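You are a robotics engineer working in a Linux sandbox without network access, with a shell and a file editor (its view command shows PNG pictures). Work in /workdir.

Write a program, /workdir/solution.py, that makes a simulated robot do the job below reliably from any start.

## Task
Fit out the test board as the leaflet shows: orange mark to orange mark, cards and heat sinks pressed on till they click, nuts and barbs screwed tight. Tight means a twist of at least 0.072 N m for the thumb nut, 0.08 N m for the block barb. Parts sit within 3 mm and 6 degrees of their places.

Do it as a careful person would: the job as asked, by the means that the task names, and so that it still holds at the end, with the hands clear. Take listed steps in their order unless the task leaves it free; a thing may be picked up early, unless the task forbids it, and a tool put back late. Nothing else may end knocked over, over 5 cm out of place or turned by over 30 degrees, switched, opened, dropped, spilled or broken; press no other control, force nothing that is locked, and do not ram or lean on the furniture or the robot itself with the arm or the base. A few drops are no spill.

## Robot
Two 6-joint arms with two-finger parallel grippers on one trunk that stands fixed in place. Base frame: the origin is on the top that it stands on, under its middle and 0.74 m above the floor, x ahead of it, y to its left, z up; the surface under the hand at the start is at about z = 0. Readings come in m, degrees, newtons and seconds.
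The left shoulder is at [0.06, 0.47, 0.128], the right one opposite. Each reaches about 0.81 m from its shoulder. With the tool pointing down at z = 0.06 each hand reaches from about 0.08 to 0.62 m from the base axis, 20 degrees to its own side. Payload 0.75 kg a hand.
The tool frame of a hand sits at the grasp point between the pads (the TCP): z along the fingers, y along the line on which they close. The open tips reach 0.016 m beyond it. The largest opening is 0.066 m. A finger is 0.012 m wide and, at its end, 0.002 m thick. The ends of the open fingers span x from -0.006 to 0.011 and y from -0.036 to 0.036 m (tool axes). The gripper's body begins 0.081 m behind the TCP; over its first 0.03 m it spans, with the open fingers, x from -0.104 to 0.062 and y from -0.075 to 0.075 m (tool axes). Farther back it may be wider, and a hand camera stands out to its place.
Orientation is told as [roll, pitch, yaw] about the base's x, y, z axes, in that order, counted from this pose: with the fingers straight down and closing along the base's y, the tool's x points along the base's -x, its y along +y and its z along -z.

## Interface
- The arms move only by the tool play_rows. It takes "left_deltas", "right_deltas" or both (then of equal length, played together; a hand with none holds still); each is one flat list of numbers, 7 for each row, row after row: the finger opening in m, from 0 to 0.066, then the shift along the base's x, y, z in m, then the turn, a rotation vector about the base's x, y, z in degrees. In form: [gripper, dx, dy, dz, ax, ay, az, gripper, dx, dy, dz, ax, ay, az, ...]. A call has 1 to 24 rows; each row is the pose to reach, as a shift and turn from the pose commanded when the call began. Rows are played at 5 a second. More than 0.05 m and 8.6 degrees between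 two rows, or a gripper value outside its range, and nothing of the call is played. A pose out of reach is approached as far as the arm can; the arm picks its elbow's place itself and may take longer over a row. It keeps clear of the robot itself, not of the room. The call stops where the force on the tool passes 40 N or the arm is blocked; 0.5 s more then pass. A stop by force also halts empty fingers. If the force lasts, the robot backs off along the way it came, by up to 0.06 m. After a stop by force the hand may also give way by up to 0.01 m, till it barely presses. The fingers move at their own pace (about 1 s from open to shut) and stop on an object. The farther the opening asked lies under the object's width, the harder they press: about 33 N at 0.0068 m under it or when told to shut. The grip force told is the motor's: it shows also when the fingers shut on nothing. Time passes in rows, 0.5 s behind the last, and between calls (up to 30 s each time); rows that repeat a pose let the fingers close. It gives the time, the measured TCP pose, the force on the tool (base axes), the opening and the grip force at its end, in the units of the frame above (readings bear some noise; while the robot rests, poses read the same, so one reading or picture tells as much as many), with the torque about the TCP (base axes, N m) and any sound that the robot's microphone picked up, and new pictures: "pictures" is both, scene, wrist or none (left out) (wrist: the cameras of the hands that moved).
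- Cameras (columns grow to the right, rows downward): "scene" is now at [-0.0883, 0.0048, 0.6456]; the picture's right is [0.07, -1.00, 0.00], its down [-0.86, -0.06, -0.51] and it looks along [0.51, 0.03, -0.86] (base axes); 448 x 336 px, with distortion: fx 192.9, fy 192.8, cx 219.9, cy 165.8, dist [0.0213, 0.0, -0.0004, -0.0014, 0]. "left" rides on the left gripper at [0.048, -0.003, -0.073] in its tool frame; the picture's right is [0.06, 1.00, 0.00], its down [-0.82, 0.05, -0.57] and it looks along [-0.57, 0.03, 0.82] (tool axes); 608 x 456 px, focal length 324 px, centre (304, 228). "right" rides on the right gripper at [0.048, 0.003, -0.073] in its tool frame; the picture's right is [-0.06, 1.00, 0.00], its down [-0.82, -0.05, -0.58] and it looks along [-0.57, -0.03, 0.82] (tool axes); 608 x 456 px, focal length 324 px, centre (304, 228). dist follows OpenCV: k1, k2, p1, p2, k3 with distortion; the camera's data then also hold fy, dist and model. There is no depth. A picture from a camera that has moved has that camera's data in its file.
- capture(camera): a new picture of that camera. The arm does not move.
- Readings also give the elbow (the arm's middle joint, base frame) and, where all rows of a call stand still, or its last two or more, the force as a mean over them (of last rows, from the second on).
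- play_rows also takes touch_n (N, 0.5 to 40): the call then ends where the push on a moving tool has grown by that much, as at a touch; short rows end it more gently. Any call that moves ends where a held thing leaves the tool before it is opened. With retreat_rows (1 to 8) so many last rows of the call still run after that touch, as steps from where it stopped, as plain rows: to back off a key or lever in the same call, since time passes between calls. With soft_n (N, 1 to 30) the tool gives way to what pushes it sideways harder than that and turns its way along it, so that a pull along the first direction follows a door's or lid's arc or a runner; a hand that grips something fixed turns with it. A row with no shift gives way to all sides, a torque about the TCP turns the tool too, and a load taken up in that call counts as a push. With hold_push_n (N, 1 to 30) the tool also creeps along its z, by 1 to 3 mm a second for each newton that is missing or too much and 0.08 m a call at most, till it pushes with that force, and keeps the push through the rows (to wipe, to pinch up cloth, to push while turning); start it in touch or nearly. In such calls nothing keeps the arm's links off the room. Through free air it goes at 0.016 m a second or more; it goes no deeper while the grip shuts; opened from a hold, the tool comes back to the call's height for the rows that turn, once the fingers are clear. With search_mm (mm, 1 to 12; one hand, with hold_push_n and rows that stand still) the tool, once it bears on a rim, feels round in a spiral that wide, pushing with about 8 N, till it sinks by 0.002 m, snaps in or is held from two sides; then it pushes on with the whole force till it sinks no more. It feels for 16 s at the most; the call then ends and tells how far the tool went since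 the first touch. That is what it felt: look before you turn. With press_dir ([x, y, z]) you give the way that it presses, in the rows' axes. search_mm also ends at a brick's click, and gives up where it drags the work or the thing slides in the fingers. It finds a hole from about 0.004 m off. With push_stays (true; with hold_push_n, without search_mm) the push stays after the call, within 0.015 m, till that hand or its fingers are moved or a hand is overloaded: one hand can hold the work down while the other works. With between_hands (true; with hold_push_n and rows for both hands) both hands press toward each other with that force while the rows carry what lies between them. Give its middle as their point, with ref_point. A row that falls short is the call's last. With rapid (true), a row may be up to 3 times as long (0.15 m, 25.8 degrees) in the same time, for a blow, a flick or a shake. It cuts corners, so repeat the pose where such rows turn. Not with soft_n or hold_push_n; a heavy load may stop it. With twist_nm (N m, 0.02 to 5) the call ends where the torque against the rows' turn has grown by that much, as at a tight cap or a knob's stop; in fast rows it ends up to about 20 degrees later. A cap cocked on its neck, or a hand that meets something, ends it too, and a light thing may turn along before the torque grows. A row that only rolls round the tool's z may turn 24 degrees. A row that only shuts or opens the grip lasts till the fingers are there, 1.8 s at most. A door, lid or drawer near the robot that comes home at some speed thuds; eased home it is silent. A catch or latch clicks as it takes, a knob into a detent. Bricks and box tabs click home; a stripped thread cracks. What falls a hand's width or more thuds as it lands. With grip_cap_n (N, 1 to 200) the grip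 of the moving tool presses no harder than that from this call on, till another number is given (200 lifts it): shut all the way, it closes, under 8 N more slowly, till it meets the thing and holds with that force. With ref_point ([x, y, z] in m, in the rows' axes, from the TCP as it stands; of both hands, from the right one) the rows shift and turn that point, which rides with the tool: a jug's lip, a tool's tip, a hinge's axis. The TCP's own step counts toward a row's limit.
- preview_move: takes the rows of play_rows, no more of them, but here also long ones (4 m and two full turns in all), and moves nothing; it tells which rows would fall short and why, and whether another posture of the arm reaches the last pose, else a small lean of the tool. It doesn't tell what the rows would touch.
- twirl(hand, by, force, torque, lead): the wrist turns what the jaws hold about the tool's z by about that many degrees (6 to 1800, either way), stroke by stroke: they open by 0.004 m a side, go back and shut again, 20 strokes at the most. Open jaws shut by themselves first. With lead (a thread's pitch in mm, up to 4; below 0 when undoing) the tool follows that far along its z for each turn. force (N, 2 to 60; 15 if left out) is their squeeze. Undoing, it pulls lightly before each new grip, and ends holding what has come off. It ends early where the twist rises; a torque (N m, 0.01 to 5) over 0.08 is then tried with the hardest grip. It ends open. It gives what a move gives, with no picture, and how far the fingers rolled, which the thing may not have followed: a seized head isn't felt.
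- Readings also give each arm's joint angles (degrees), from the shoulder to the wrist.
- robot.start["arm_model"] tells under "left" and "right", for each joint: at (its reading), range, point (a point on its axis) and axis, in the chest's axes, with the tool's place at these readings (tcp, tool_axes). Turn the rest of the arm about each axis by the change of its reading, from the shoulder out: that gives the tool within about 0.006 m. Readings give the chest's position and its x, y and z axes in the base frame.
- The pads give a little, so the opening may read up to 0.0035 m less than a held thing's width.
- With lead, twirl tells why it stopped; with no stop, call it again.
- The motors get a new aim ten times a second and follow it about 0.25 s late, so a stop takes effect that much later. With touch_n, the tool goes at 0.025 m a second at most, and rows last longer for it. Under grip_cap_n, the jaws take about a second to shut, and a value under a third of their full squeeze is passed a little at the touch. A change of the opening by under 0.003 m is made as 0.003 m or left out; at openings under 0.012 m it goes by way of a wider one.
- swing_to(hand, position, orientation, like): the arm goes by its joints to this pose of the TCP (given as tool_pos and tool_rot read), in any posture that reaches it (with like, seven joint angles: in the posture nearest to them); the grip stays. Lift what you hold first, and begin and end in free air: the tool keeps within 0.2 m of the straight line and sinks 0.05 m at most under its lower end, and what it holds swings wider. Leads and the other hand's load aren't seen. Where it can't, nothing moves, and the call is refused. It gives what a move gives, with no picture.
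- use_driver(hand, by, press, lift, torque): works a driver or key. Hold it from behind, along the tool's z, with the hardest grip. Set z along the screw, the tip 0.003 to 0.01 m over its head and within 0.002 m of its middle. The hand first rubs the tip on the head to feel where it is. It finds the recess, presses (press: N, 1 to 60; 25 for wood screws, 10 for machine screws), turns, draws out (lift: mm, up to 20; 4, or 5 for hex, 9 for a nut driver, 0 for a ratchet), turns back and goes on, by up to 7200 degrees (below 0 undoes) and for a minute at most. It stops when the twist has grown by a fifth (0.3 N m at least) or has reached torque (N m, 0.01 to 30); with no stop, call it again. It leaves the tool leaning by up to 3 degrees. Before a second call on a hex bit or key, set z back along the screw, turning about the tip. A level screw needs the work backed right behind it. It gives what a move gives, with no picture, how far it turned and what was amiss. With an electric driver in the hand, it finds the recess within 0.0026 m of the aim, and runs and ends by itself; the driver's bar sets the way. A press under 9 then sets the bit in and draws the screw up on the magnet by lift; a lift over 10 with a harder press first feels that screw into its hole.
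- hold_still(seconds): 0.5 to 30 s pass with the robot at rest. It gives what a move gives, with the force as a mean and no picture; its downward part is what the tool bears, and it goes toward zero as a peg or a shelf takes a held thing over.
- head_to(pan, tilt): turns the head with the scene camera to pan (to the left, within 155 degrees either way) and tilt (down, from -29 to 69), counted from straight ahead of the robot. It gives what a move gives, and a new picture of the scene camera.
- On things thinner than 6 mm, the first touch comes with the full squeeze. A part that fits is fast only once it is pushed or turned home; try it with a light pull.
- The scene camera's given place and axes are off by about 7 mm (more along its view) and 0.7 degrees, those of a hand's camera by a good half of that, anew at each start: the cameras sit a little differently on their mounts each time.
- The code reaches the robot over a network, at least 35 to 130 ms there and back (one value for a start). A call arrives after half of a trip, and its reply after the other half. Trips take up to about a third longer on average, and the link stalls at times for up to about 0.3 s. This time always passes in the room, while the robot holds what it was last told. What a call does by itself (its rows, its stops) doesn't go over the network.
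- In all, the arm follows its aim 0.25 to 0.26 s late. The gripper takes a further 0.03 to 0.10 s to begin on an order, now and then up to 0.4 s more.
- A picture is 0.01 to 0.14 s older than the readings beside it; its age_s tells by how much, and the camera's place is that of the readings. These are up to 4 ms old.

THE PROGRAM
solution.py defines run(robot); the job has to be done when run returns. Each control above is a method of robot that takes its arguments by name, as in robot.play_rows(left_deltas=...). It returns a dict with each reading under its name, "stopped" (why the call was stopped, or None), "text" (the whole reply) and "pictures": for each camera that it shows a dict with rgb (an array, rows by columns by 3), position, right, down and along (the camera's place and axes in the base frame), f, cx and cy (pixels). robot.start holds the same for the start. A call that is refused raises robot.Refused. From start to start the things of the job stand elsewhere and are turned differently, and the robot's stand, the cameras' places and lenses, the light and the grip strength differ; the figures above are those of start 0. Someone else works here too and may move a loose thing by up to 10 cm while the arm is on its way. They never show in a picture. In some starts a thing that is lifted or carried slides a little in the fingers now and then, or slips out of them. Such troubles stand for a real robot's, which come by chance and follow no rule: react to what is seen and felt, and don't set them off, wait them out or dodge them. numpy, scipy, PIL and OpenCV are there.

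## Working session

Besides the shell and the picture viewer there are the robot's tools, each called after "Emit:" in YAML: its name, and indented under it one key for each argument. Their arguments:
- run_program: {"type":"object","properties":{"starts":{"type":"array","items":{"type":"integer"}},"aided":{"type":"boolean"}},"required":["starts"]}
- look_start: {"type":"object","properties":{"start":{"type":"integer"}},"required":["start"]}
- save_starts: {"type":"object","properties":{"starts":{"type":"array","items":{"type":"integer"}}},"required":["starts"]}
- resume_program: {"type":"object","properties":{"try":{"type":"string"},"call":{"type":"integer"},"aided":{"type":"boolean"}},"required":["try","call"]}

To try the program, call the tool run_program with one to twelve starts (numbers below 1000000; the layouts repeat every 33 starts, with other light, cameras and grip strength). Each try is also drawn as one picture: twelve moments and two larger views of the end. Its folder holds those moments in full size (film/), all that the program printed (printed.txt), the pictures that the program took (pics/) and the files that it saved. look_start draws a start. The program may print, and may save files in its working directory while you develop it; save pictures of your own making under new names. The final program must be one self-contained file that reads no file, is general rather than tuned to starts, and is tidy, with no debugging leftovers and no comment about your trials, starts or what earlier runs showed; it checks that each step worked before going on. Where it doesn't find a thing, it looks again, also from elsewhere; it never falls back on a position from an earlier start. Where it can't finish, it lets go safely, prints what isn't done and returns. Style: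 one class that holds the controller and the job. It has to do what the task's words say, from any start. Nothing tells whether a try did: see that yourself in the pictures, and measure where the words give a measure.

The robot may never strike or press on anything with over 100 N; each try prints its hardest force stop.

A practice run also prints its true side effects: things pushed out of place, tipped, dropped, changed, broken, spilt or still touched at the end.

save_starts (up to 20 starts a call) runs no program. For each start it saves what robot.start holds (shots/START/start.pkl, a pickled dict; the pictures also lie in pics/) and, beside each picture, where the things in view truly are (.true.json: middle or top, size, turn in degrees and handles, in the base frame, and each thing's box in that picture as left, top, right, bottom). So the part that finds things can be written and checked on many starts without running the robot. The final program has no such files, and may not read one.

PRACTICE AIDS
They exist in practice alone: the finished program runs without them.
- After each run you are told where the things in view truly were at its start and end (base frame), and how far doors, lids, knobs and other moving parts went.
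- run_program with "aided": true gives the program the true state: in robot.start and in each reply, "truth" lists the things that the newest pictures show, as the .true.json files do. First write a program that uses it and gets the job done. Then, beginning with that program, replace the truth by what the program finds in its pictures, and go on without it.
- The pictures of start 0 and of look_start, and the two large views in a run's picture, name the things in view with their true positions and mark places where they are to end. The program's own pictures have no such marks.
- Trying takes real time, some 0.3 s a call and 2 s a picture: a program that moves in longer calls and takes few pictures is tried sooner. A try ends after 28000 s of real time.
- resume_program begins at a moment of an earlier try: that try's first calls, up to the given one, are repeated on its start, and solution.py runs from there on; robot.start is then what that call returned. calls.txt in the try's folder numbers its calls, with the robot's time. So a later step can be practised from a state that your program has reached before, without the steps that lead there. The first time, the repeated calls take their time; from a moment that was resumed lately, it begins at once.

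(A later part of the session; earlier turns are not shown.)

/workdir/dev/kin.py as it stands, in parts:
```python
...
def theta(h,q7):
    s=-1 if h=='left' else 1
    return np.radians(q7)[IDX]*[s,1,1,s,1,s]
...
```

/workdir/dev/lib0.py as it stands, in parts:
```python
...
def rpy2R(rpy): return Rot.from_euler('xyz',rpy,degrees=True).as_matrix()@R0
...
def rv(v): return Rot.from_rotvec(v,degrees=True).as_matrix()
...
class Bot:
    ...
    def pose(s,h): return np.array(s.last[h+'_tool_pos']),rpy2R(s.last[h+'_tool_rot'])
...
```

```bash
cd /workdir/dev; cat > lag2.py <<'E'
from bmap1 import *
import sys
for run in ('010_start0','010_start13'):
  L=pickle.load(open(f'/workdir/runs/{run}/log.pkl','rb')); h='left'; out=[]; cum=np.zeros(6)
  for a,b in zip(L[3:],L[4:]):
    if 'left_deltas' not in b[2]: continue
    D=np.array(b[2][h+'_deltas']).reshape(-1,7); r=a[3]; p,R=np.array(r[h+'_tool_pos']),rpy2R(r[h+'_tool_rot']); q=ik(h,p,R)
    dc=np.degrees(ik(h,p+D[-1,1:4],rv(D[-1,4:])@R)-q); cum+=dc
    out.append(np.r_[cum,np.degrees(theta(h,b[3][h+'_joint angles'])),np.array(b[3][h+'_tool_pos'])*1000])
  A=np.array(out); A[:,6:]-=A[0,6:]
  im=np.full((6*150,len(A)*7+20,3),255,np.uint8)
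  for j in range(6):
    y0=j*150+75
    for g in range(-3,4): cv2.line(im,(0,y0+g*20),(2000,y0+g*20),(225,225,225),1)
    for c,col in ((j,(0,0,255)),(6+j,(255,0,0))):
        P=np.c_[10+np.arange(len(A))*7,y0-A[:,c]*20-20].astype(np.int32); cv2.polylines(im,[P],0,col,1)
  cv2.imwrite(f'/workdir/v/{run}.png',im)
  if run=='010_start0':
    for i,(a,b) in enumerate(zip(A[:62],A[1:])): print(i,np.round(b[:6]-a[:6],2)+0,np.round(b[6:12]-a[6:12],1)+0,np.round(b[12:]-a[12:],1)+0)
cv2.imwrite('/workdir/v/a.png',np.hstack([cv2.imread(f'/workdir/v/{r}.png') for r in ('010_start0','010_start13')]))
print(L[-1][3]['text'])
E
python3 lag2.py | tr -s ' '
```

```text
0 [0. 0. 0. 0. 0. 0.] [0. 0. 0. 0. 0. 0.] [-0.1 0.1 -0.2]
1 [0. 0. 0. 0. 0. 0.] [0. 0. 0. 0. 0. 0.] [ 0. -0.2 -0.2]
2 [0. 0. 0. 0. 0. 0.] [0. 0. 0. 0. 0. 0.] [-0.1 0.1 -0.2]
3 [0. 0. 0. 0. 0. 0.] [0. 0.1 0.1 0. 0. 0. ] [ 0. 0.4 -0.4]
4 [0. 0. 0. 0. 0. 0.] [0. 0. 0.1 0. 0. 0. ] [-0.1 0.1 -0.4]
5 [-3. 0. 0. 0. 0. 0.] [-3. 0.1 -0.1 0.1 0. 0.1] [-21.8 -12. -0.5]
6 [0. 0. 0. 0. 0. 0.] [0. 0. 0. 0. 0. 0.] [ 0.1 0. -0.2]
7 [0.1 0. 0. 0. 0. 0. ] [0. 0. 0. 0. 0. 0.] [0. 0. 0.]
8 [0.1 0. 0. 0. 0. 0. ] [0. 0. 0. 0. 0. 0.] [ 0. 0.1 -0.1]
9 [0.1 0. 0. 0. 0. 0. ] [0.1 0. 0. 0. 0. 0. ] [0.7 0.2 0.1]
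10 [0.1 0. 0. 0. 0. 0. ] [0.1 0. 0. 0. 0. 0. ] [ 0.8 0.6 -0.3]
11 [0.1 0. 0. 0. 0. 0. ] [0. 0.1 0. 0. 0. 0.1] [ 0.5 0.3 -0.1]
12 [0.1 0. 0. 0. 0. 0. ] [0.2 0. 0. 0. 0. 0.2] [1.3 0.5 0. ]
13 [0.1 0. 0. 0. 0. 0. ] [ 0.1 0. 0. 0. 0. -0.1] [0.5 0.2 0. ]
14 [0. 0. 0. 0. 0. 0.] [0. 0. 0. 0. 0. 0.] [ 0. 0.1 -0.1]
15 [-0.1 0. 0. 0. 0. 0. ] [ 0. 0. 0. 0. 0. -0.1] [ 0. 0. -0.1]
16 [-0.1 0. 0. 0. 0. 0. ] [ 0. 0. 0. 0. 0. -0.1] [ 0. 0. -0.1]
17 [-0.1 0. 0. 0. 0. 0. ] [ 0. 0. 0. 0. -0.1 -0.1] [ 0.1 -0.1 0.1]
18 [-0.1 0. 0. 0. 0. 0. ] [ 0. 0. 0. -0.2 0. 0.5] [-0.9 -0.4 -0.2]
19 [-0.1 0. 0. 0. 0. 0. ] [0. 0. 0. 0. 0. 0.] [ 0. 0. -0.1]
20 [-0.1 0. 0. 0. 0. 0. ] [ 0. 0. 0. -0.1 0. 0. ] [-0.1 0. 0. ]
21 [-0.1 0. 0. 0. 0. 0. ] [0. 0. 0. 0. 0. 0.] [-0.1 -0.1 0. ]
22 [3. 0. 0. 0. 0. 0.] [ 2.7 -0.1 0.1 0.1 0.3 -0.1] [19. 12. -0.1]
23 [0. 0. 0. 0. 0. 0.] [0. 0. 0. 0. 0. 0.] [0.1 0. 0. ]
24 [ 0. -3. 0. 0. 0. 0.] [-0.1 -1.4 -0.2 0.1 0.1 0. ] [ 0.6 -0.7 13.1]
25 [0. 0. 0. 0. 0. 0.] [ 0. -0.1 0. 0. 0.1 0. ] [ 0. -0.1 0.4]
26 [0. 0.2 0. 0. 0. 0. ] [0. 0. 0. 0.1 0. 0. ] [ 0.2 -0.2 0.1]
27 [0. 0.2 0. 0. 0. 0. ] [ 0. 0. 0. -0.1 0. 0. ] [ 0.1 -0.1 0.2]
28 [0. 0.2 0. 0. 0. 0. ] [ 0. 0. 0. 0.1 -0.3 0. ] [ 0.4 -0.7 0.3]
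29 [0. 0.2 0. 0. 0. 0. ] [ 0. 0. 0. -0.1 -0.1 0. ] [-0.1 -0.5 0.1]
30 [0. 0.2 0. 0. 0. 0. ] [ 0. 0. 0. -0.1 0. 0. ] [ 0. 0.1 -0.1]
31 [0. 0.2 0. 0. 0. 0. ] [0. 0. 0. 0. 0. 0.] [0. 0. 0.]
32 [0. 0.2 0. 0. 0. 0. ] [0. 0. 0. 0. 0. 0.] [ 0. 0. -0.1]
33 [0. 0. 0. 0. 0. 0.] [0. 0. 0. 0. 0. 0.] [ 0. 0. -0.1]
34 [ 0. -0.2 0. 0. 0. 0. ] [0. 0. 0. 0. 0. 0.] [-0.1 0. 0. ]
35 [ 0. -0.2 0. 0. 0. 0. ] [0. 0. 0. 0. 0. 0.] [-0.1 0.2 0. ]
36 [ 0. -0.2 0. 0. 0. 0. ] [0. 0. 0. 0.1 0.4 0. ] [-0.2 1. 0.1]
37 [ 0. -0.2 0. 0. 0. 0. ] [ 0. 0. 0. 0.1 -0.1 0. ] [0.4 0.1 0.1]
38 [ 0. -0.2 0. 0. 0. 0. ] [ 0. -0.1 0. 0. -0.1 0. ] [-0.1 -0.5 0.1]
39 [ 0. -0.2 0. 0. 0. 0. ] [0. 0. 0. 0. 0. 0.] [0. 0. 0.2]
40 [ 0. -0.2 0. 0. 0. 0. ] [0. 0. 0. 0. 0. 0.] [0. 0. 0.2]
41 [0. 3. 0. 0. 0. 0.] [ 0.1 1. 0. -0.1 0. 0.2] [ 0.1 0.5 -8.3]
42 [0. 0. 0. 0. 0. 0.] [0. 0. 0.1 0. 0. 0. ] [ 0. 0.2 -0.4]
43 [ 0. 0. -3. 0. 0. 0.] [ 0. 0.1 -2. 0. -0.1 0. ] [ 4.5 -7.9 8.7]
44 [0. 0. 0. 0. 0. 0.] [ 0. 0.1 -0.1 0. 0. 0. ] [ 0.3 -0.5 0.9]
45 [0. 0. 0.25 0. 0. 0. ] [0. 0. 0. 0. 0. 0.] [ 0.3 -0.4 0.1]
46 [0. 0. 0.25 0. 0. 0. ] [ 0. 0. 0. 0.1 -0.2 -0.1] [ 0.6 -0.4 -0.2]
47 [0. 0. 0.25 0. 0. 0. ] [0. 0.1 0. 0. 0.1 0. ] [-0.2 0. -1.2]
48 [0. 0. 0.25 0. 0. 0. ] [0. 0. 0.1 0. 0. 0. ] [-0.4 0.6 -0.8]
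49 [0. 0. 0.25 0. 0. 0. ] [ 0. 0.1 0. -0.1 0. 0. ] [-0.4 0. -0.2]
50 [0. 0. 0.25 0. 0. 0. ] [0. 0. 0.2 0. 0.2 0. ] [-0.6 1.6 -1.7]
51 [0. 0. 0.25 0. 0. 0. ] [0. 0. 0.3 0. 0. 0. ] [-1. 1.2 -1.9]
52 [0. 0. 0. 0. 0. 0.] [0. 0. 0.1 0. 0. 0. ] [ 0. 0.1 -0.2]
53 [ 0. 0. -0.25 0. 0. 0. ] [ 0. 0.1 0. 0. -0.1 0. ] [ 0. 0.1 -0.2]
54 [ 0. 0. -0.25 0. 0. 0. ] [0. 0. 0. 0. 0.1 0. ] [ 0. -0.1 0. ]
55 [ 0. 0. -0.25 0. 0. 0. ] [ 0. 0. -0.3 0. 0.1 0. ] [ 0.2 -0.4 1.1]
56 [ 0. 0. -0.25 0. 0. 0. ] [ 0. 0. 0. -0.1 -0.1 0. ] [ 0.1 -0.7 0.1]
57 [ 0. 0. -0.25 0. 0. 0. ] [ 0. 0. -0.3 0.1 -0.1 0.1] [ 1.1 -1.2 1.3]
58 [ 0. 0. -0.25 0. 0. 0. ] [ 0. 0. -0.5 0. 0.1 0. ] [ 1.2 -1.8 2.3]
59 [ 0. 0. -0.25 0. 0. 0. ] [ 0. 0.1 -0.2 -0.1 0. -0.1] [ 0. -1. 0.8]
60 [0. 0. 3. 0. 0. 0.] [-0.1 0. 2.3 0.1 -0.1 -0.1] [ -5.4 9.1 -12. ]
61 [0. 0. 0. 0. 0. 0.] [0. 0. 0.1 0. 0. 0. ] [-0.4 0.3 -0.4]
t: 129.0
left_tool_pos: [0.2961, 0.0655, 0.0854]
left_tool_rot: [-0.2, 0.7, -30.1]
left_force: [-1.6, 1.4, -1.1]
left_ft_torque: [-0.1, -0.03, -0.02]
left_grip_width: 0.066
left_gripper_force: 0.0
left_joint angles: [59.5, 25.6, 0.0, 81.4, 0.6, 73.6, 29.2]
left_elbow: [0.1529, 0.312, 0.3731]
right_tool_pos: [0.2973, -0.4189, 0.2044]
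right_tool_rot: [0.6, 0.0, -0.3]
right_force: [0.3, 0.2, 0.0]
right_ft_torque: [-0.03, 0.01, 0.02]
right_grip_width: 0.066
right_gripper_force: 0.0
right_joint angles: [11.6, -21.9, 0.0, 116.6, 0.6, 85.2, 11.8]
right_elbow: [0.005, -0.481, 0.429]
left joints allow a turn about the tool's z of: [200.0, -140.0]
chest position: [0.0001, -0.0001, 0.128]
chest axes: [[1.0, 0.0, 0.0], [0.0, 1.0, 0.0], [0.0, 0.0, 1.0]]
head pan, tilt: [12.5, 54.7]
```

View /workdir/v/a.png

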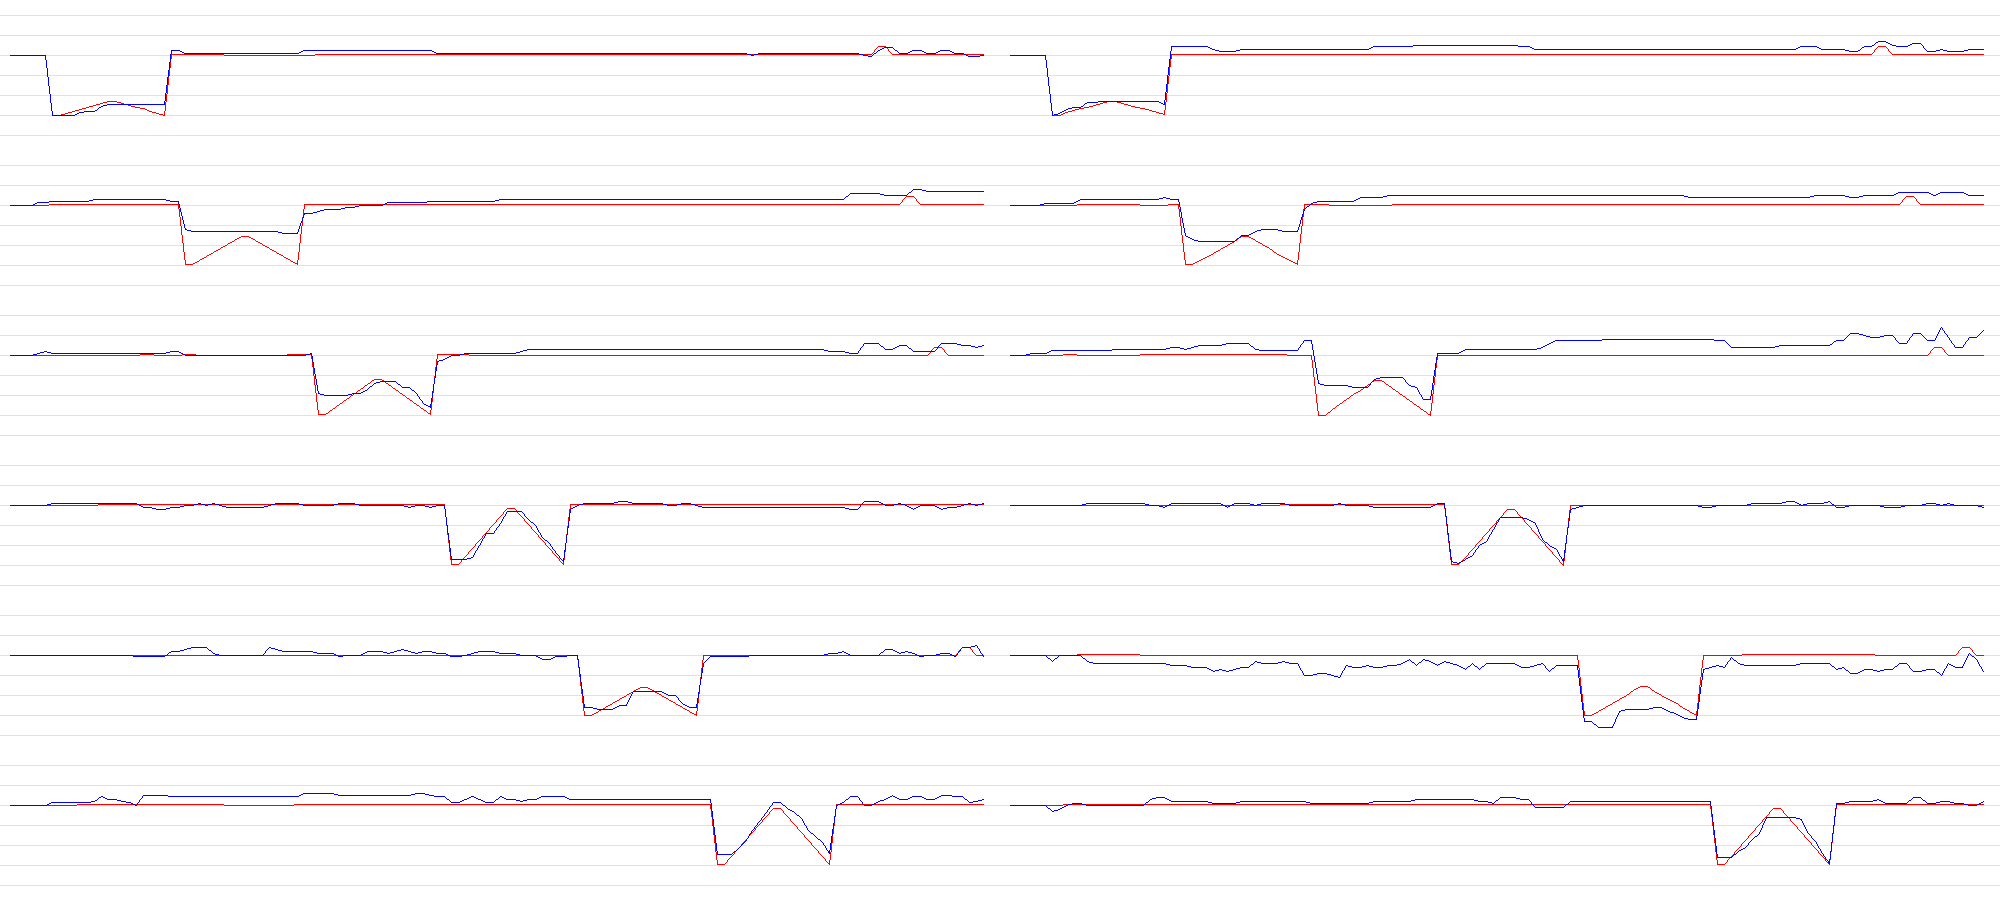

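```bash
mkdir -p /workdir/src; cd /workdir/src
cat > 10_geometry.py <<'E'
"""Fits out the test board with two arms.

Lengths are in mm and angles in radians unless a name says otherwise. The world frame has the
board's axes (x away from the robot, y to its left, z up) and its origin on the table top, under
the middle of the processor socket. A frame is a 4 x 4 matrix.
"""
import itertools
from types import SimpleNamespace as Record

import cv2
import numpy as np
from scipy.spatial import ConvexHull, cKDTree
from scipy.spatial.transform import Rotation

cv2.setNumThreads(1)

# ------------------------------------------------------------------------------------ geometry

X, Y, Z = np.eye(3)
DEG = np.pi / 180


def unit(v):
    v = np.asarray(v, float)
    return v / np.maximum(np.linalg.norm(v, axis=-1, keepdims=True), 1e-12)


def length(v):
    return np.linalg.norm(v, axis=-1)


def frame(p=(0, 0, 0), axes=np.eye(3)):
    """The frame(s) with origin p and the given axes as columns."""
    p, axes = np.asarray(p, float), np.asarray(axes, float)
    T = np.zeros(np.broadcast_shapes(p.shape[:-1], axes.shape[:-2]) + (4, 4))
    T[..., :3, :3], T[..., :3, 3], T[..., 3, 3] = axes, p, 1
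    return T


def turn(vector):
    """The frame(s) turned by a rotation vector."""
    v = np.asarray(vector, float)
    return frame(axes=Rotation.from_rotvec(v.reshape(-1, 3)).as_matrix().reshape(v.shape + (3,)))


def about(axis, angle):
    return turn(np.multiply.outer(angle, axis))


def turn_of(T):
    return Rotation.from_matrix(T[..., :3, :3]).as_rotvec()


def invert(T):
    axes = np.swapaxes(T[..., :3, :3], -1, -2)
    return frame(-(axes @ T[..., :3, 3:])[..., 0], axes)


def carry(T, points):
    """Points (n x 3) taken through one frame or many."""
    return points @ np.swapaxes(T[..., :3, :3], -1, -2) + T[..., None, :3, 3]


def nudged(T, step):
    """T shifted by step[:3] and turned about its own origin by step[3:], in the outer axes."""
    return frame(T[..., :3, 3] + step[..., :3], turn(step[..., 3:])[..., :3, :3] @ T[..., :3, :3])


def gap(goal, T):
    """The step that nudges T onto goal."""
    return np.concatenate([goal[..., :3, 3] - T[..., :3, 3], turn_of(goal @ invert(T))], -1)


def raised(T, height):
    return frame(height * Z) @ T


def backed(T, distance):
    return T @ frame(-distance * Z)


def facing(z, y, p=(0, 0, 0)):
    """The frame(s) at p with the given z axis, and a y axis as near to y as can be."""
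    z = unit(z)
    x = unit(np.cross(y, z))
    z = np.broadcast_to(z, x.shape)
    return frame(p, np.stack([x, np.cross(z, x), z], -1))


def grid(*axes):
    return np.stack(np.meshgrid(*axes, indexing='ij'), -1).reshape(-1, len(axes)).astype(float)


# ------------------------------------------------------------------------------------ the arms

UPPER_ARM, ELBOW_SET, FOREARM, HAND = np.hypot(59.55, 300), np.arctan2(59.55, 300), 300.0, 199.7
SHOULDERS = {'left': (59.9, 470, 128), 'right': (59.9, -470, 128)}
MOUNTS = {'left': frame((47.7, -2.85, -72.1)) @ turn(np.radians((-28.07, -26.43, 83.64))),
          'right': frame((47.7, 2.85, -73.6)) @ turn(np.radians((-26.86, -28.51, 90.21)))}
DOWN = frame(axes=np.diag([-1.0, 1.0, -1.0]))
JOINT_AXES = np.array([Z, Y, Y, Z, Y, Z])
LINKS = np.array([0 * Z, 0 * Z, (59.55, 0, 300), FOREARM * Z, 0 * Z, HAND * Z])
JOINT_RANGE = {'left': np.radians([(-75, -95, 14, -110, 14, -168), (62, 68, 160, 110, 122, 168)]),
               'right': np.radians([(-62, -95, 14, -110, 14, -168), (75, 68, 160, 110, 122, 168)])}
DEAD_BAND = np.radians([0.24, 0.7, 0.5, 0.18, 0.25, 0.22])
# What is unknown about an arm: joint offsets, sag of four joints, shoulder frame, camera mount.
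ARM_SPREAD = np.r_[[3 * DEG] * 6, [0.3 * DEG] * 4, 25, 25, 2, 0.3 * DEG, 0.3 * DEG, 0.1 * DEG,
                   [3] * 3, [0.7 * DEG] * 3]


def link_frames(q):
    """The frames behind the six joints, from the shoulder; the last is the tool's."""
    steps = turn(np.asarray(q)[..., None] * JOINT_AXES)
    steps[..., :3, 3] = LINKS
    for j in range(1, 6):
        steps[..., j, :, :] = steps[..., j - 1, :, :] @ steps[..., j, :, :]
    return steps


def forward(q):
    return link_frames(q)[..., 5, :, :]


def shoulder_and_elbow(radius, height):
    cosine = (radius ** 2 + height ** 2 - UPPER_ARM ** 2 - FOREARM ** 2) / (2 * UPPER_ARM * FOREARM)
    bend = np.arccos(np.clip(cosine, -1, 1))
    lift = np.arctan2(FOREARM * np.sin(bend), UPPER_ARM + FOREARM * np.cos(bend))
    return np.arctan2(radius, height) - lift - ELBOW_SET, bend + ELBOW_SET


def inverse(T):
    """Joint angles for tool frames; out of reach, the elbow comes out stretched beyond its range."""
    x, y, z = np.moveaxis(T[..., :3, 3] - HAND * T[..., :3, 2], -1, 0)
    waist = np.arctan2(y, x)
    shoulder, elbow = shoulder_and_elbow(np.hypot(x, y), z)
    M = about(Y, -shoulder - elbow) @ about(Z, -waist) @ T
    return np.stack([waist, shoulder, elbow, np.arctan2(M[..., 1, 2], M[..., 0, 2]),
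                     np.arccos(np.clip(M[..., 2, 2], -1, 1)), np.arctan2(M[..., 2, 1], -M[..., 2, 0])], -1)


def to_cylinder(q):
    """Coordinates in which a straight way keeps the hand's height and lean and the joints' ranges."""
    upper, fore = q[1] + ELBOW_SET, q[1] + q[2]
    return np.array([q[0], UPPER_ARM * np.sin(upper) + FOREARM * np.sin(fore),
                     UPPER_ARM * np.cos(upper) + FOREARM * np.cos(fore), q[3], fore + q[4], q[5]])


def from_cylinder(c):
    shoulder, elbow = shoulder_and_elbow(c[..., 1], c[..., 2])
    return np.stack([c[..., 0], shoulder, elbow, c[..., 3], c[..., 4] - shoulder - elbow, c[..., 5]], -1)


def jacobian(q, point=None):
    """How a point that rides on the tool shifts and turns with each joint (6 x 6)."""
    links = link_frames(q)
    axes = np.einsum('jab,jb->ja', links[:, :3, :3], JOINT_AXES)
    point = links[5, :3, 3] if point is None else point
    return np.hstack([np.cross(axes, point - links[:, :3, 3]), axes]).T


def weight_moments(q):
    """The arm's weight on the shoulder, elbow, forearm roll and wrist pitch, each about 1 at most."""
    upper, fore = np.sin(q[..., 1] + ELBOW_SET), np.sin(q[..., 1] + q[..., 2])
    level = np.cos(q[..., 1] + q[..., 2])
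    pitch = fore * np.cos(q[..., 3]) * np.cos(q[..., 4]) + level * np.sin(q[..., 4])
    return np.stack([0.6 * upper + 0.4 * fore, fore, -fore * np.sin(q[..., 3]) * np.sin(q[..., 4]), pitch], -1)


def joint_errors(arm, q):
    errors = np.zeros_like(q) + arm.errors[:6]
    errors[..., 1:5] += arm.errors[6:10] * weight_moments(q)
    return errors


def shoulder_frame(arm):
    return nudged(arm.shoulder, arm.errors[10:16])


def mount_frame(arm):
    return nudged(MOUNTS[arm.name], arm.errors[16:22])


def true_tool(arm, q):
    """Where the tool truly is in the world when the joints read q."""
    return shoulder_frame(arm) @ forward(q + joint_errors(arm, q))


def joints_for(arm, T):
    """What the joints read when the tool is truly at T."""
    q = inverse(invert(shoulder_frame(arm)) @ T)
    return q - joint_errors(arm, q - arm.errors[:6])


def within_range(arm, q, margin=0.0):
    low, high = JOINT_RANGE[arm.name]
    return ((q > low + margin) & (q < high - margin)).all(-1)


def camera_model(arm, q):
    """The hand camera's true frame, and its derivative by the arm's unknown errors (6 x 22)."""
    base, true_q = shoulder_frame(arm), q + joint_errors(arm, q)
    tool = base @ forward(true_q)
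    camera = tool @ mount_frame(arm)
    joints = np.kron(np.eye(2), base[:3, :3]) @ jacobian(true_q, (invert(base) @ camera)[:3, 3])
    stand = np.eye(6)
    stand[:3, 3:] = np.cross(np.eye(3), camera[:3, 3] - base[:3, 3]).T
    return camera, np.hstack([joints, joints[:, 1:5] * weight_moments(q), stand, np.kron(np.eye(2), tool[:3, :3])])


def refit_arm(arm):
    """Fits the arm's errors to all its sightings of the board and of its own fingers."""
    for _ in range(3):
        normal, right = np.diag(ARM_SPREAD ** -2.0), -arm.errors / ARM_SPREAD ** 2
        for q, seen, weight in arm.sightings:
            if q is None:
                miss, slope = gap(seen, mount_frame(arm)), np.eye(22)[16:]
            else:
                camera, slope = camera_model(arm, q)
                miss = gap(seen, camera)
            trust = 1 / np.sqrt(1 + miss @ weight @ miss / 20)
            normal += trust * slope.T @ weight @ slope
            right += trust * slope.T @ weight @ miss
        step = np.linalg.solve(normal, right)
        arm.errors, arm.doubt = arm.errors + step, np.linalg.inv(normal)
        if np.abs(step / ARM_SPREAD).max() < 0.01:
            break
E
python3 - <<'E'
import pickle,sys,numpy as np,textwrap
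sys.path.insert(0,'/workdir/dev')
F,L,cnt,err=pickle.load(open('/workdir/dev/F4.pkl','rb'))
k=(cnt>=30)&(err<0.27); L=L[k]*1000; print(len(L))
L=L[np.lexsort((L[:,1],np.round(L[:,0]/10)))]
txt=' '.join('%.1f %.1f'%tuple(p) for p in L)
open('/workdir/src/20_pads.py','w').write('''

# ------------------------------------------------------------------------------------ the board

BOARD_TOP = 14.0
# x, y of the solder pads in the board's print; the cameras find their place by them.
PADS = np.array("""
%s
""".split(), float).reshape(-1, 2)
'''%'\n'.join(textwrap.wrap(txt,116)))
E
cat > 30_camera.py <<'E'


# ------------------------------------------------------------------------------------ pictures

def project(view, points):
    """Pixels and depths of world points (... x 3)."""
    local = (points - view.pose[:3, 3]) @ view.pose[:3, :3]
    depth = np.maximum(local[..., 2:], 1.0)
    return local[..., :2] / depth * view.f + view.centre, depth[..., 0]


def on_level(view, pixels, height):
    """Where the rays through the pixels meet the level plane at that height."""
    flat = (np.asarray(pixels, float) - view.centre) / view.f
    rays = flat @ view.pose[:3, :2].T + view.pose[:3, 2]
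    return view.pose[:3, 3] + rays * ((height - view.pose[2, 3]) / np.minimum(rays[..., 2:], -1e-3))


def from_above(view, image, corner, shape, cell, height):
    """The image laid on a level plane: rows run along x and columns along y, from the corner."""
    plane = np.array([[0, cell, corner[0]], [cell, 0, corner[1]], [0, 0, height]], float)
    plane[:, 2] -= view.pose[:3, 3]
    lens = np.array([[view.f, 0, view.centre[0]], [0, view.f, view.centre[1]], [0, 0, 1]])
    return cv2.warpPerspective(image, lens @ view.pose[:3, :3].T @ plane, (shape[1], shape[0]),
                               flags=cv2.INTER_LINEAR | cv2.WARP_INVERSE_MAP)


def is_green(rgb):
    rgb = rgb.astype(np.float32)
    return (rgb[..., 1] > 1.1 * rgb[..., 0]) & (rgb[..., 1] > 1.04 * rgb[..., 2]) & (rgb[..., 1] > 25)


def bright_pads(view, slack):
    """Small bright spots on green ground, as points on the board's plane."""
    cell, corner = 0.4, np.array([-90.0, -130.0]) - slack
    shape = ((np.array([240, 260]) + 2 * slack) / cell).astype(int)
    flat = from_above(view, view.rgb, corner, shape, cell, BOARD_TOP)
    red = flat[..., 0].astype(np.float32)
    spot = np.log((cv2.GaussianBlur(red, (0, 0), 2) + 12) / (cv2.GaussianBlur(red, (0, 0), 6) + 12))
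    ground = is_green(cv2.medianBlur(flat[::4, ::4].copy(), 5))
    i, j = np.nonzero(((spot == cv2.dilate(spot, np.ones((5, 5)))) & (spot > 0.05))[1:-1, 1:-1])
    i, j = np.array([i + 1, j + 1])[:, ground[(i + 1) // 4, (j + 1) // 4]]
    di, dj = (spot[i + 1, j] - spot[i - 1, j]) / 2, (spot[i, j + 1] - spot[i, j - 1]) / 2
    ii, jj = spot[i + 1, j] + spot[i - 1, j] - 2 * spot[i, j], spot[i, j + 1] + spot[i, j - 1] - 2 * spot[i, j]
    ij = (spot[i + 1, j + 1] + spot[i - 1, j - 1] - spot[i + 1, j - 1] - spot[i - 1, j + 1]) / 4
    det = np.maximum(ii * jj - ij * ij, 1e-12)
    peaks = np.c_[i - (jj * di - ij * dj) / det, j - (ii * dj - ij * di) / det]
    return peaks[det > 0.12 * (ii + jj) ** 2] * cell + corner


def match_pads(spots, slack):
    """Lays the spots on the board's pads by the turn, scale and shift that most of them vote for."""
    if slack > 15:
        middle = spots[np.argmax((length(spots[:, None] - spots) < 45).sum(1))]
        trials = grid(np.arange(-10, 10.1, 1.25) * DEG, np.arange(0.86, 1.15, 0.02))
    else:
        middle, trials = np.median(spots, 0), grid([0], [1])
    near = np.argsort(length(spots - middle))[:45 if slack > 15 else 120]
    best, bins = (0, None), int(2 * slack) + 1
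    for angle, scale in trials:
        moved = middle + scale * (spots - middle) @ about(Z, angle)[:2, :2].T
        votes = np.round((PADS[:, None] - moved[near]).reshape(-1, 2) + slack).astype(int)
        votes = votes[((votes >= 0) & (votes < bins)).all(1)]
        count = np.bincount(votes[:, 0] * bins + votes[:, 1], minlength=bins ** 2).reshape(bins, bins)
        count = cv2.GaussianBlur(count.astype(np.float32), (3, 3), 0.8)
        if count.max() > best[0]:
            best = count.max(), moved + np.unravel_index(count.argmax(), count.shape) - slack
    return best[1], near


def pixel_slopes(view, points, pivot):
    """How the pixels of world points move when the points shift, and turn about the pivot (n x 2 x 6)."""
    pixels, depth = project(view, points)
    flat = (pixels - view.centre) / view.f
    shift = (view.pose[:3, :2].T - flat[..., None] * view.pose[:3, 2]) * (view.f / depth)[:, None, None]
    return np.concatenate([shift, np.cross((points - pivot)[:, None], shift)], -1)


def locate_by_pads(view, slack):
    """The camera's frame and its covariance from the pads that it sees, or None.

    slack: how far (mm) the pads may lie from where the view's present frame expects them."""
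    spots = bright_pads(view, slack)
    if len(spots) < 14:
        return None
    pixels = project(view, np.c_[spots, np.full(len(spots), BOARD_TOP)])[0]
    laid, near = match_pads(spots, slack)
    if laid is None:
        return None
    trial, tree = Record(**vars(view)), cKDTree(PADS)
    leeway = np.diag(np.r_[[slack] * 3, [slack / 300] * 3] ** -2.0)
    for k, limit in enumerate((1.4, 1.4, 1.4, 1.0, 0.8, 0.6)):
        distance, index = tree.query(laid)
        used = distance < limit
        if k == 0:
            used &= np.isin(np.arange(len(spots)), near)
        if used.sum() < 10:
            return None
        points = np.c_[PADS[index[used]], np.full(used.sum(), BOARD_TOP)]
        for _ in range(3):
            miss = pixels[used] - project(trial, points)[0]
            slope = -pixel_slopes(trial, points, trial.pose[:3, 3])
            weight = 1 / 0.25 ** 2 / (1 + (length(miss) / (0.4 + np.median(length(miss)))) ** 2)
            normal = np.einsum('n,nai,naj->ij', weight, slope, slope) + leeway
            right = np.einsum('n,nai,na->i', weight, slope, miss) + leeway @ gap(view.pose, trial.pose)
            trial.pose = nudged(trial.pose, np.linalg.solve(normal, right))
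        laid = on_level(trial, pixels, BOARD_TOP)[:, :2]
    if used.sum() < max(14, 0.35 * len(spots)):
        return None
    return trial.pose, np.linalg.inv(normal)
E
cd ..; cat > dev/build.py <<'E'
import glob,sys
src=''.join(open(f).read() for f in sorted(glob.glob('/workdir/src/[0-9]*.py')))
open('/workdir/dev/job.py','w').write(src)
print(len(src.split('\n')),'lines')
E
python3 dev/build.py; cat > dev/t1.py <<'E'
import sys,time; sys.path.insert(0,'/workdir/dev')
from job import *
import pickle
np.set_printoptions(precision=2,suppress=True,linewidth=170)
F=pickle.load(open('/workdir/dev/F4.pkl','rb'))[0]
for run in (0,1):
  for h in ('left','right'):
    arm=Record(name=h,errors=np.zeros(22),sightings=[],shoulder=frame(np.array(SHOULDERS[h])-(304+12,28-10,0)))
    G=[f for f in F if f['run']==run and f['h']==h][4:]; bad=0; out=[]; t0=time.time()
    for i,f in enumerate(G):
        cam,J=camera_model(arm,f['q']); v=Record(rgb=f['pic']['rgb'],pose=cam,f=f['pic']['f'],centre=np.array([303.5,227.5]))
        r=locate_by_pads(v,60 if len(arm.sightings)<1 else 25 if len(arm.sightings)<4 else 6)
        if r is None: bad+=1; print('fail',i,f['n_in']); continue
        T=frame(f['bpose'][0]*1000+14*Z,f['bpose'][1]); g=gap(r[0],T); m=gap(r[0],cam); out.append(np.r_[g[:3],g[3:]/DEG,m[:3],m[3:]/DEG])
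        arm.sightings.append((f['q'],r[0],np.linalg.inv(r[1]+np.diag(np.r_[[0.15]*3,[0.03*DEG]*3]**2)))); refit_arm(arm)
    out=np.array(out); print(run,h,len(G),'bad',bad,'%.2fs/pic'%((time.time()-t0)/len(G)),'vs BA',out[:,:6].std(0),'pred',np.sqrt((out[12:,6:]**2).mean(0)))
    print('   first',length(out[:14,6:9]),'\n   off',arm.errors[:10]/DEG,'base',arm.errors[10:13],arm.errors[13:16]/DEG,'mount',arm.errors[16:19],arm.errors[19:]/DEG)
E
python3 dev/t1.py
```

```text
263
371 lines
0 left 32 bad 0 0.04s/pic vs BA [0.09 0.11 0.07 0.03 0.02 0.01] pred [0.2  0.18 0.18 0.04 0.03 0.03]
   first [10.22  3.52  2.93  0.4   0.54  0.54  0.15  0.14  0.34  0.25  0.09  0.34  0.33  0.36] 
   off [ 0.35 -0.24  0.64 -1.14 -1.23  2.26 -0.02 -0.3   0.06  0.01] base [10.45 -5.82  0.92] [-0.07  0.14  0.  ] mount [-4.56  3.33  0.17] [ 0.06 -0.17 -0.02]
0 right 31 bad 0 0.04s/pic vs BA [0.07 0.12 0.07 0.02 0.02 0.01] pred [0.21 0.19 0.14 0.04 0.03 0.03]
   first [20.8   1.63  1.84  0.25  0.44  0.5   0.31  0.29  0.06  0.12  0.26  0.3   0.18  0.3 ] 
   off [-0.78 -0.24  0.1   2.41 -0.68  0.58  0.01  0.02  0.03  0.06] base [11.52 -8.71 -0.57] [ 0.13  0.17 -0.  ] mount [ 3.08  2.03 -2.29] [ 0.02 -0.03 -0.05]
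1 left 13 bad 0 0.06s/pic vs BA [0.08 0.06 0.08 0.02 0.02 0.01] pred [0.36 0.24 0.2  0.03 0.04 0.  ]
   first [16.83  1.27  1.28  0.29  0.49  0.37  0.66  0.24  0.4   0.26  0.25  0.4   0.47] 
   off [ 0.25 -0.05 -0.19 -0.51  1.88  1.16 -0.01 -0.01  0.09  0.09] base [18.05 -6.92  0.02] [0.06 0.11 0.  ] mount [ 0.66 -0.64  1.15] [ 0.11 -0.23  0.09]
fail 26 147
1 right 30 bad 1 0.04s/pic vs BA [0.09 0.07 0.04 0.02 0.02 0.  ] pred [0.51 0.81 0.51 0.04 0.07 0.06]
   first [17.17  1.36  0.5   0.37  1.48  1.01  0.33  0.18  0.3   0.17  0.4   0.12  0.42  0.31] 
   off [ 0.92 -0.14  0.36 -3.4   0.54 -1.37 -0.05 -0.42  0.08  0.03] base [14.79 -3.47  0.33] [-0.41  0.3   0.  ] mount [ 1.98 -1.59 -0.64] [-0.26  0.07  0.  ]
```

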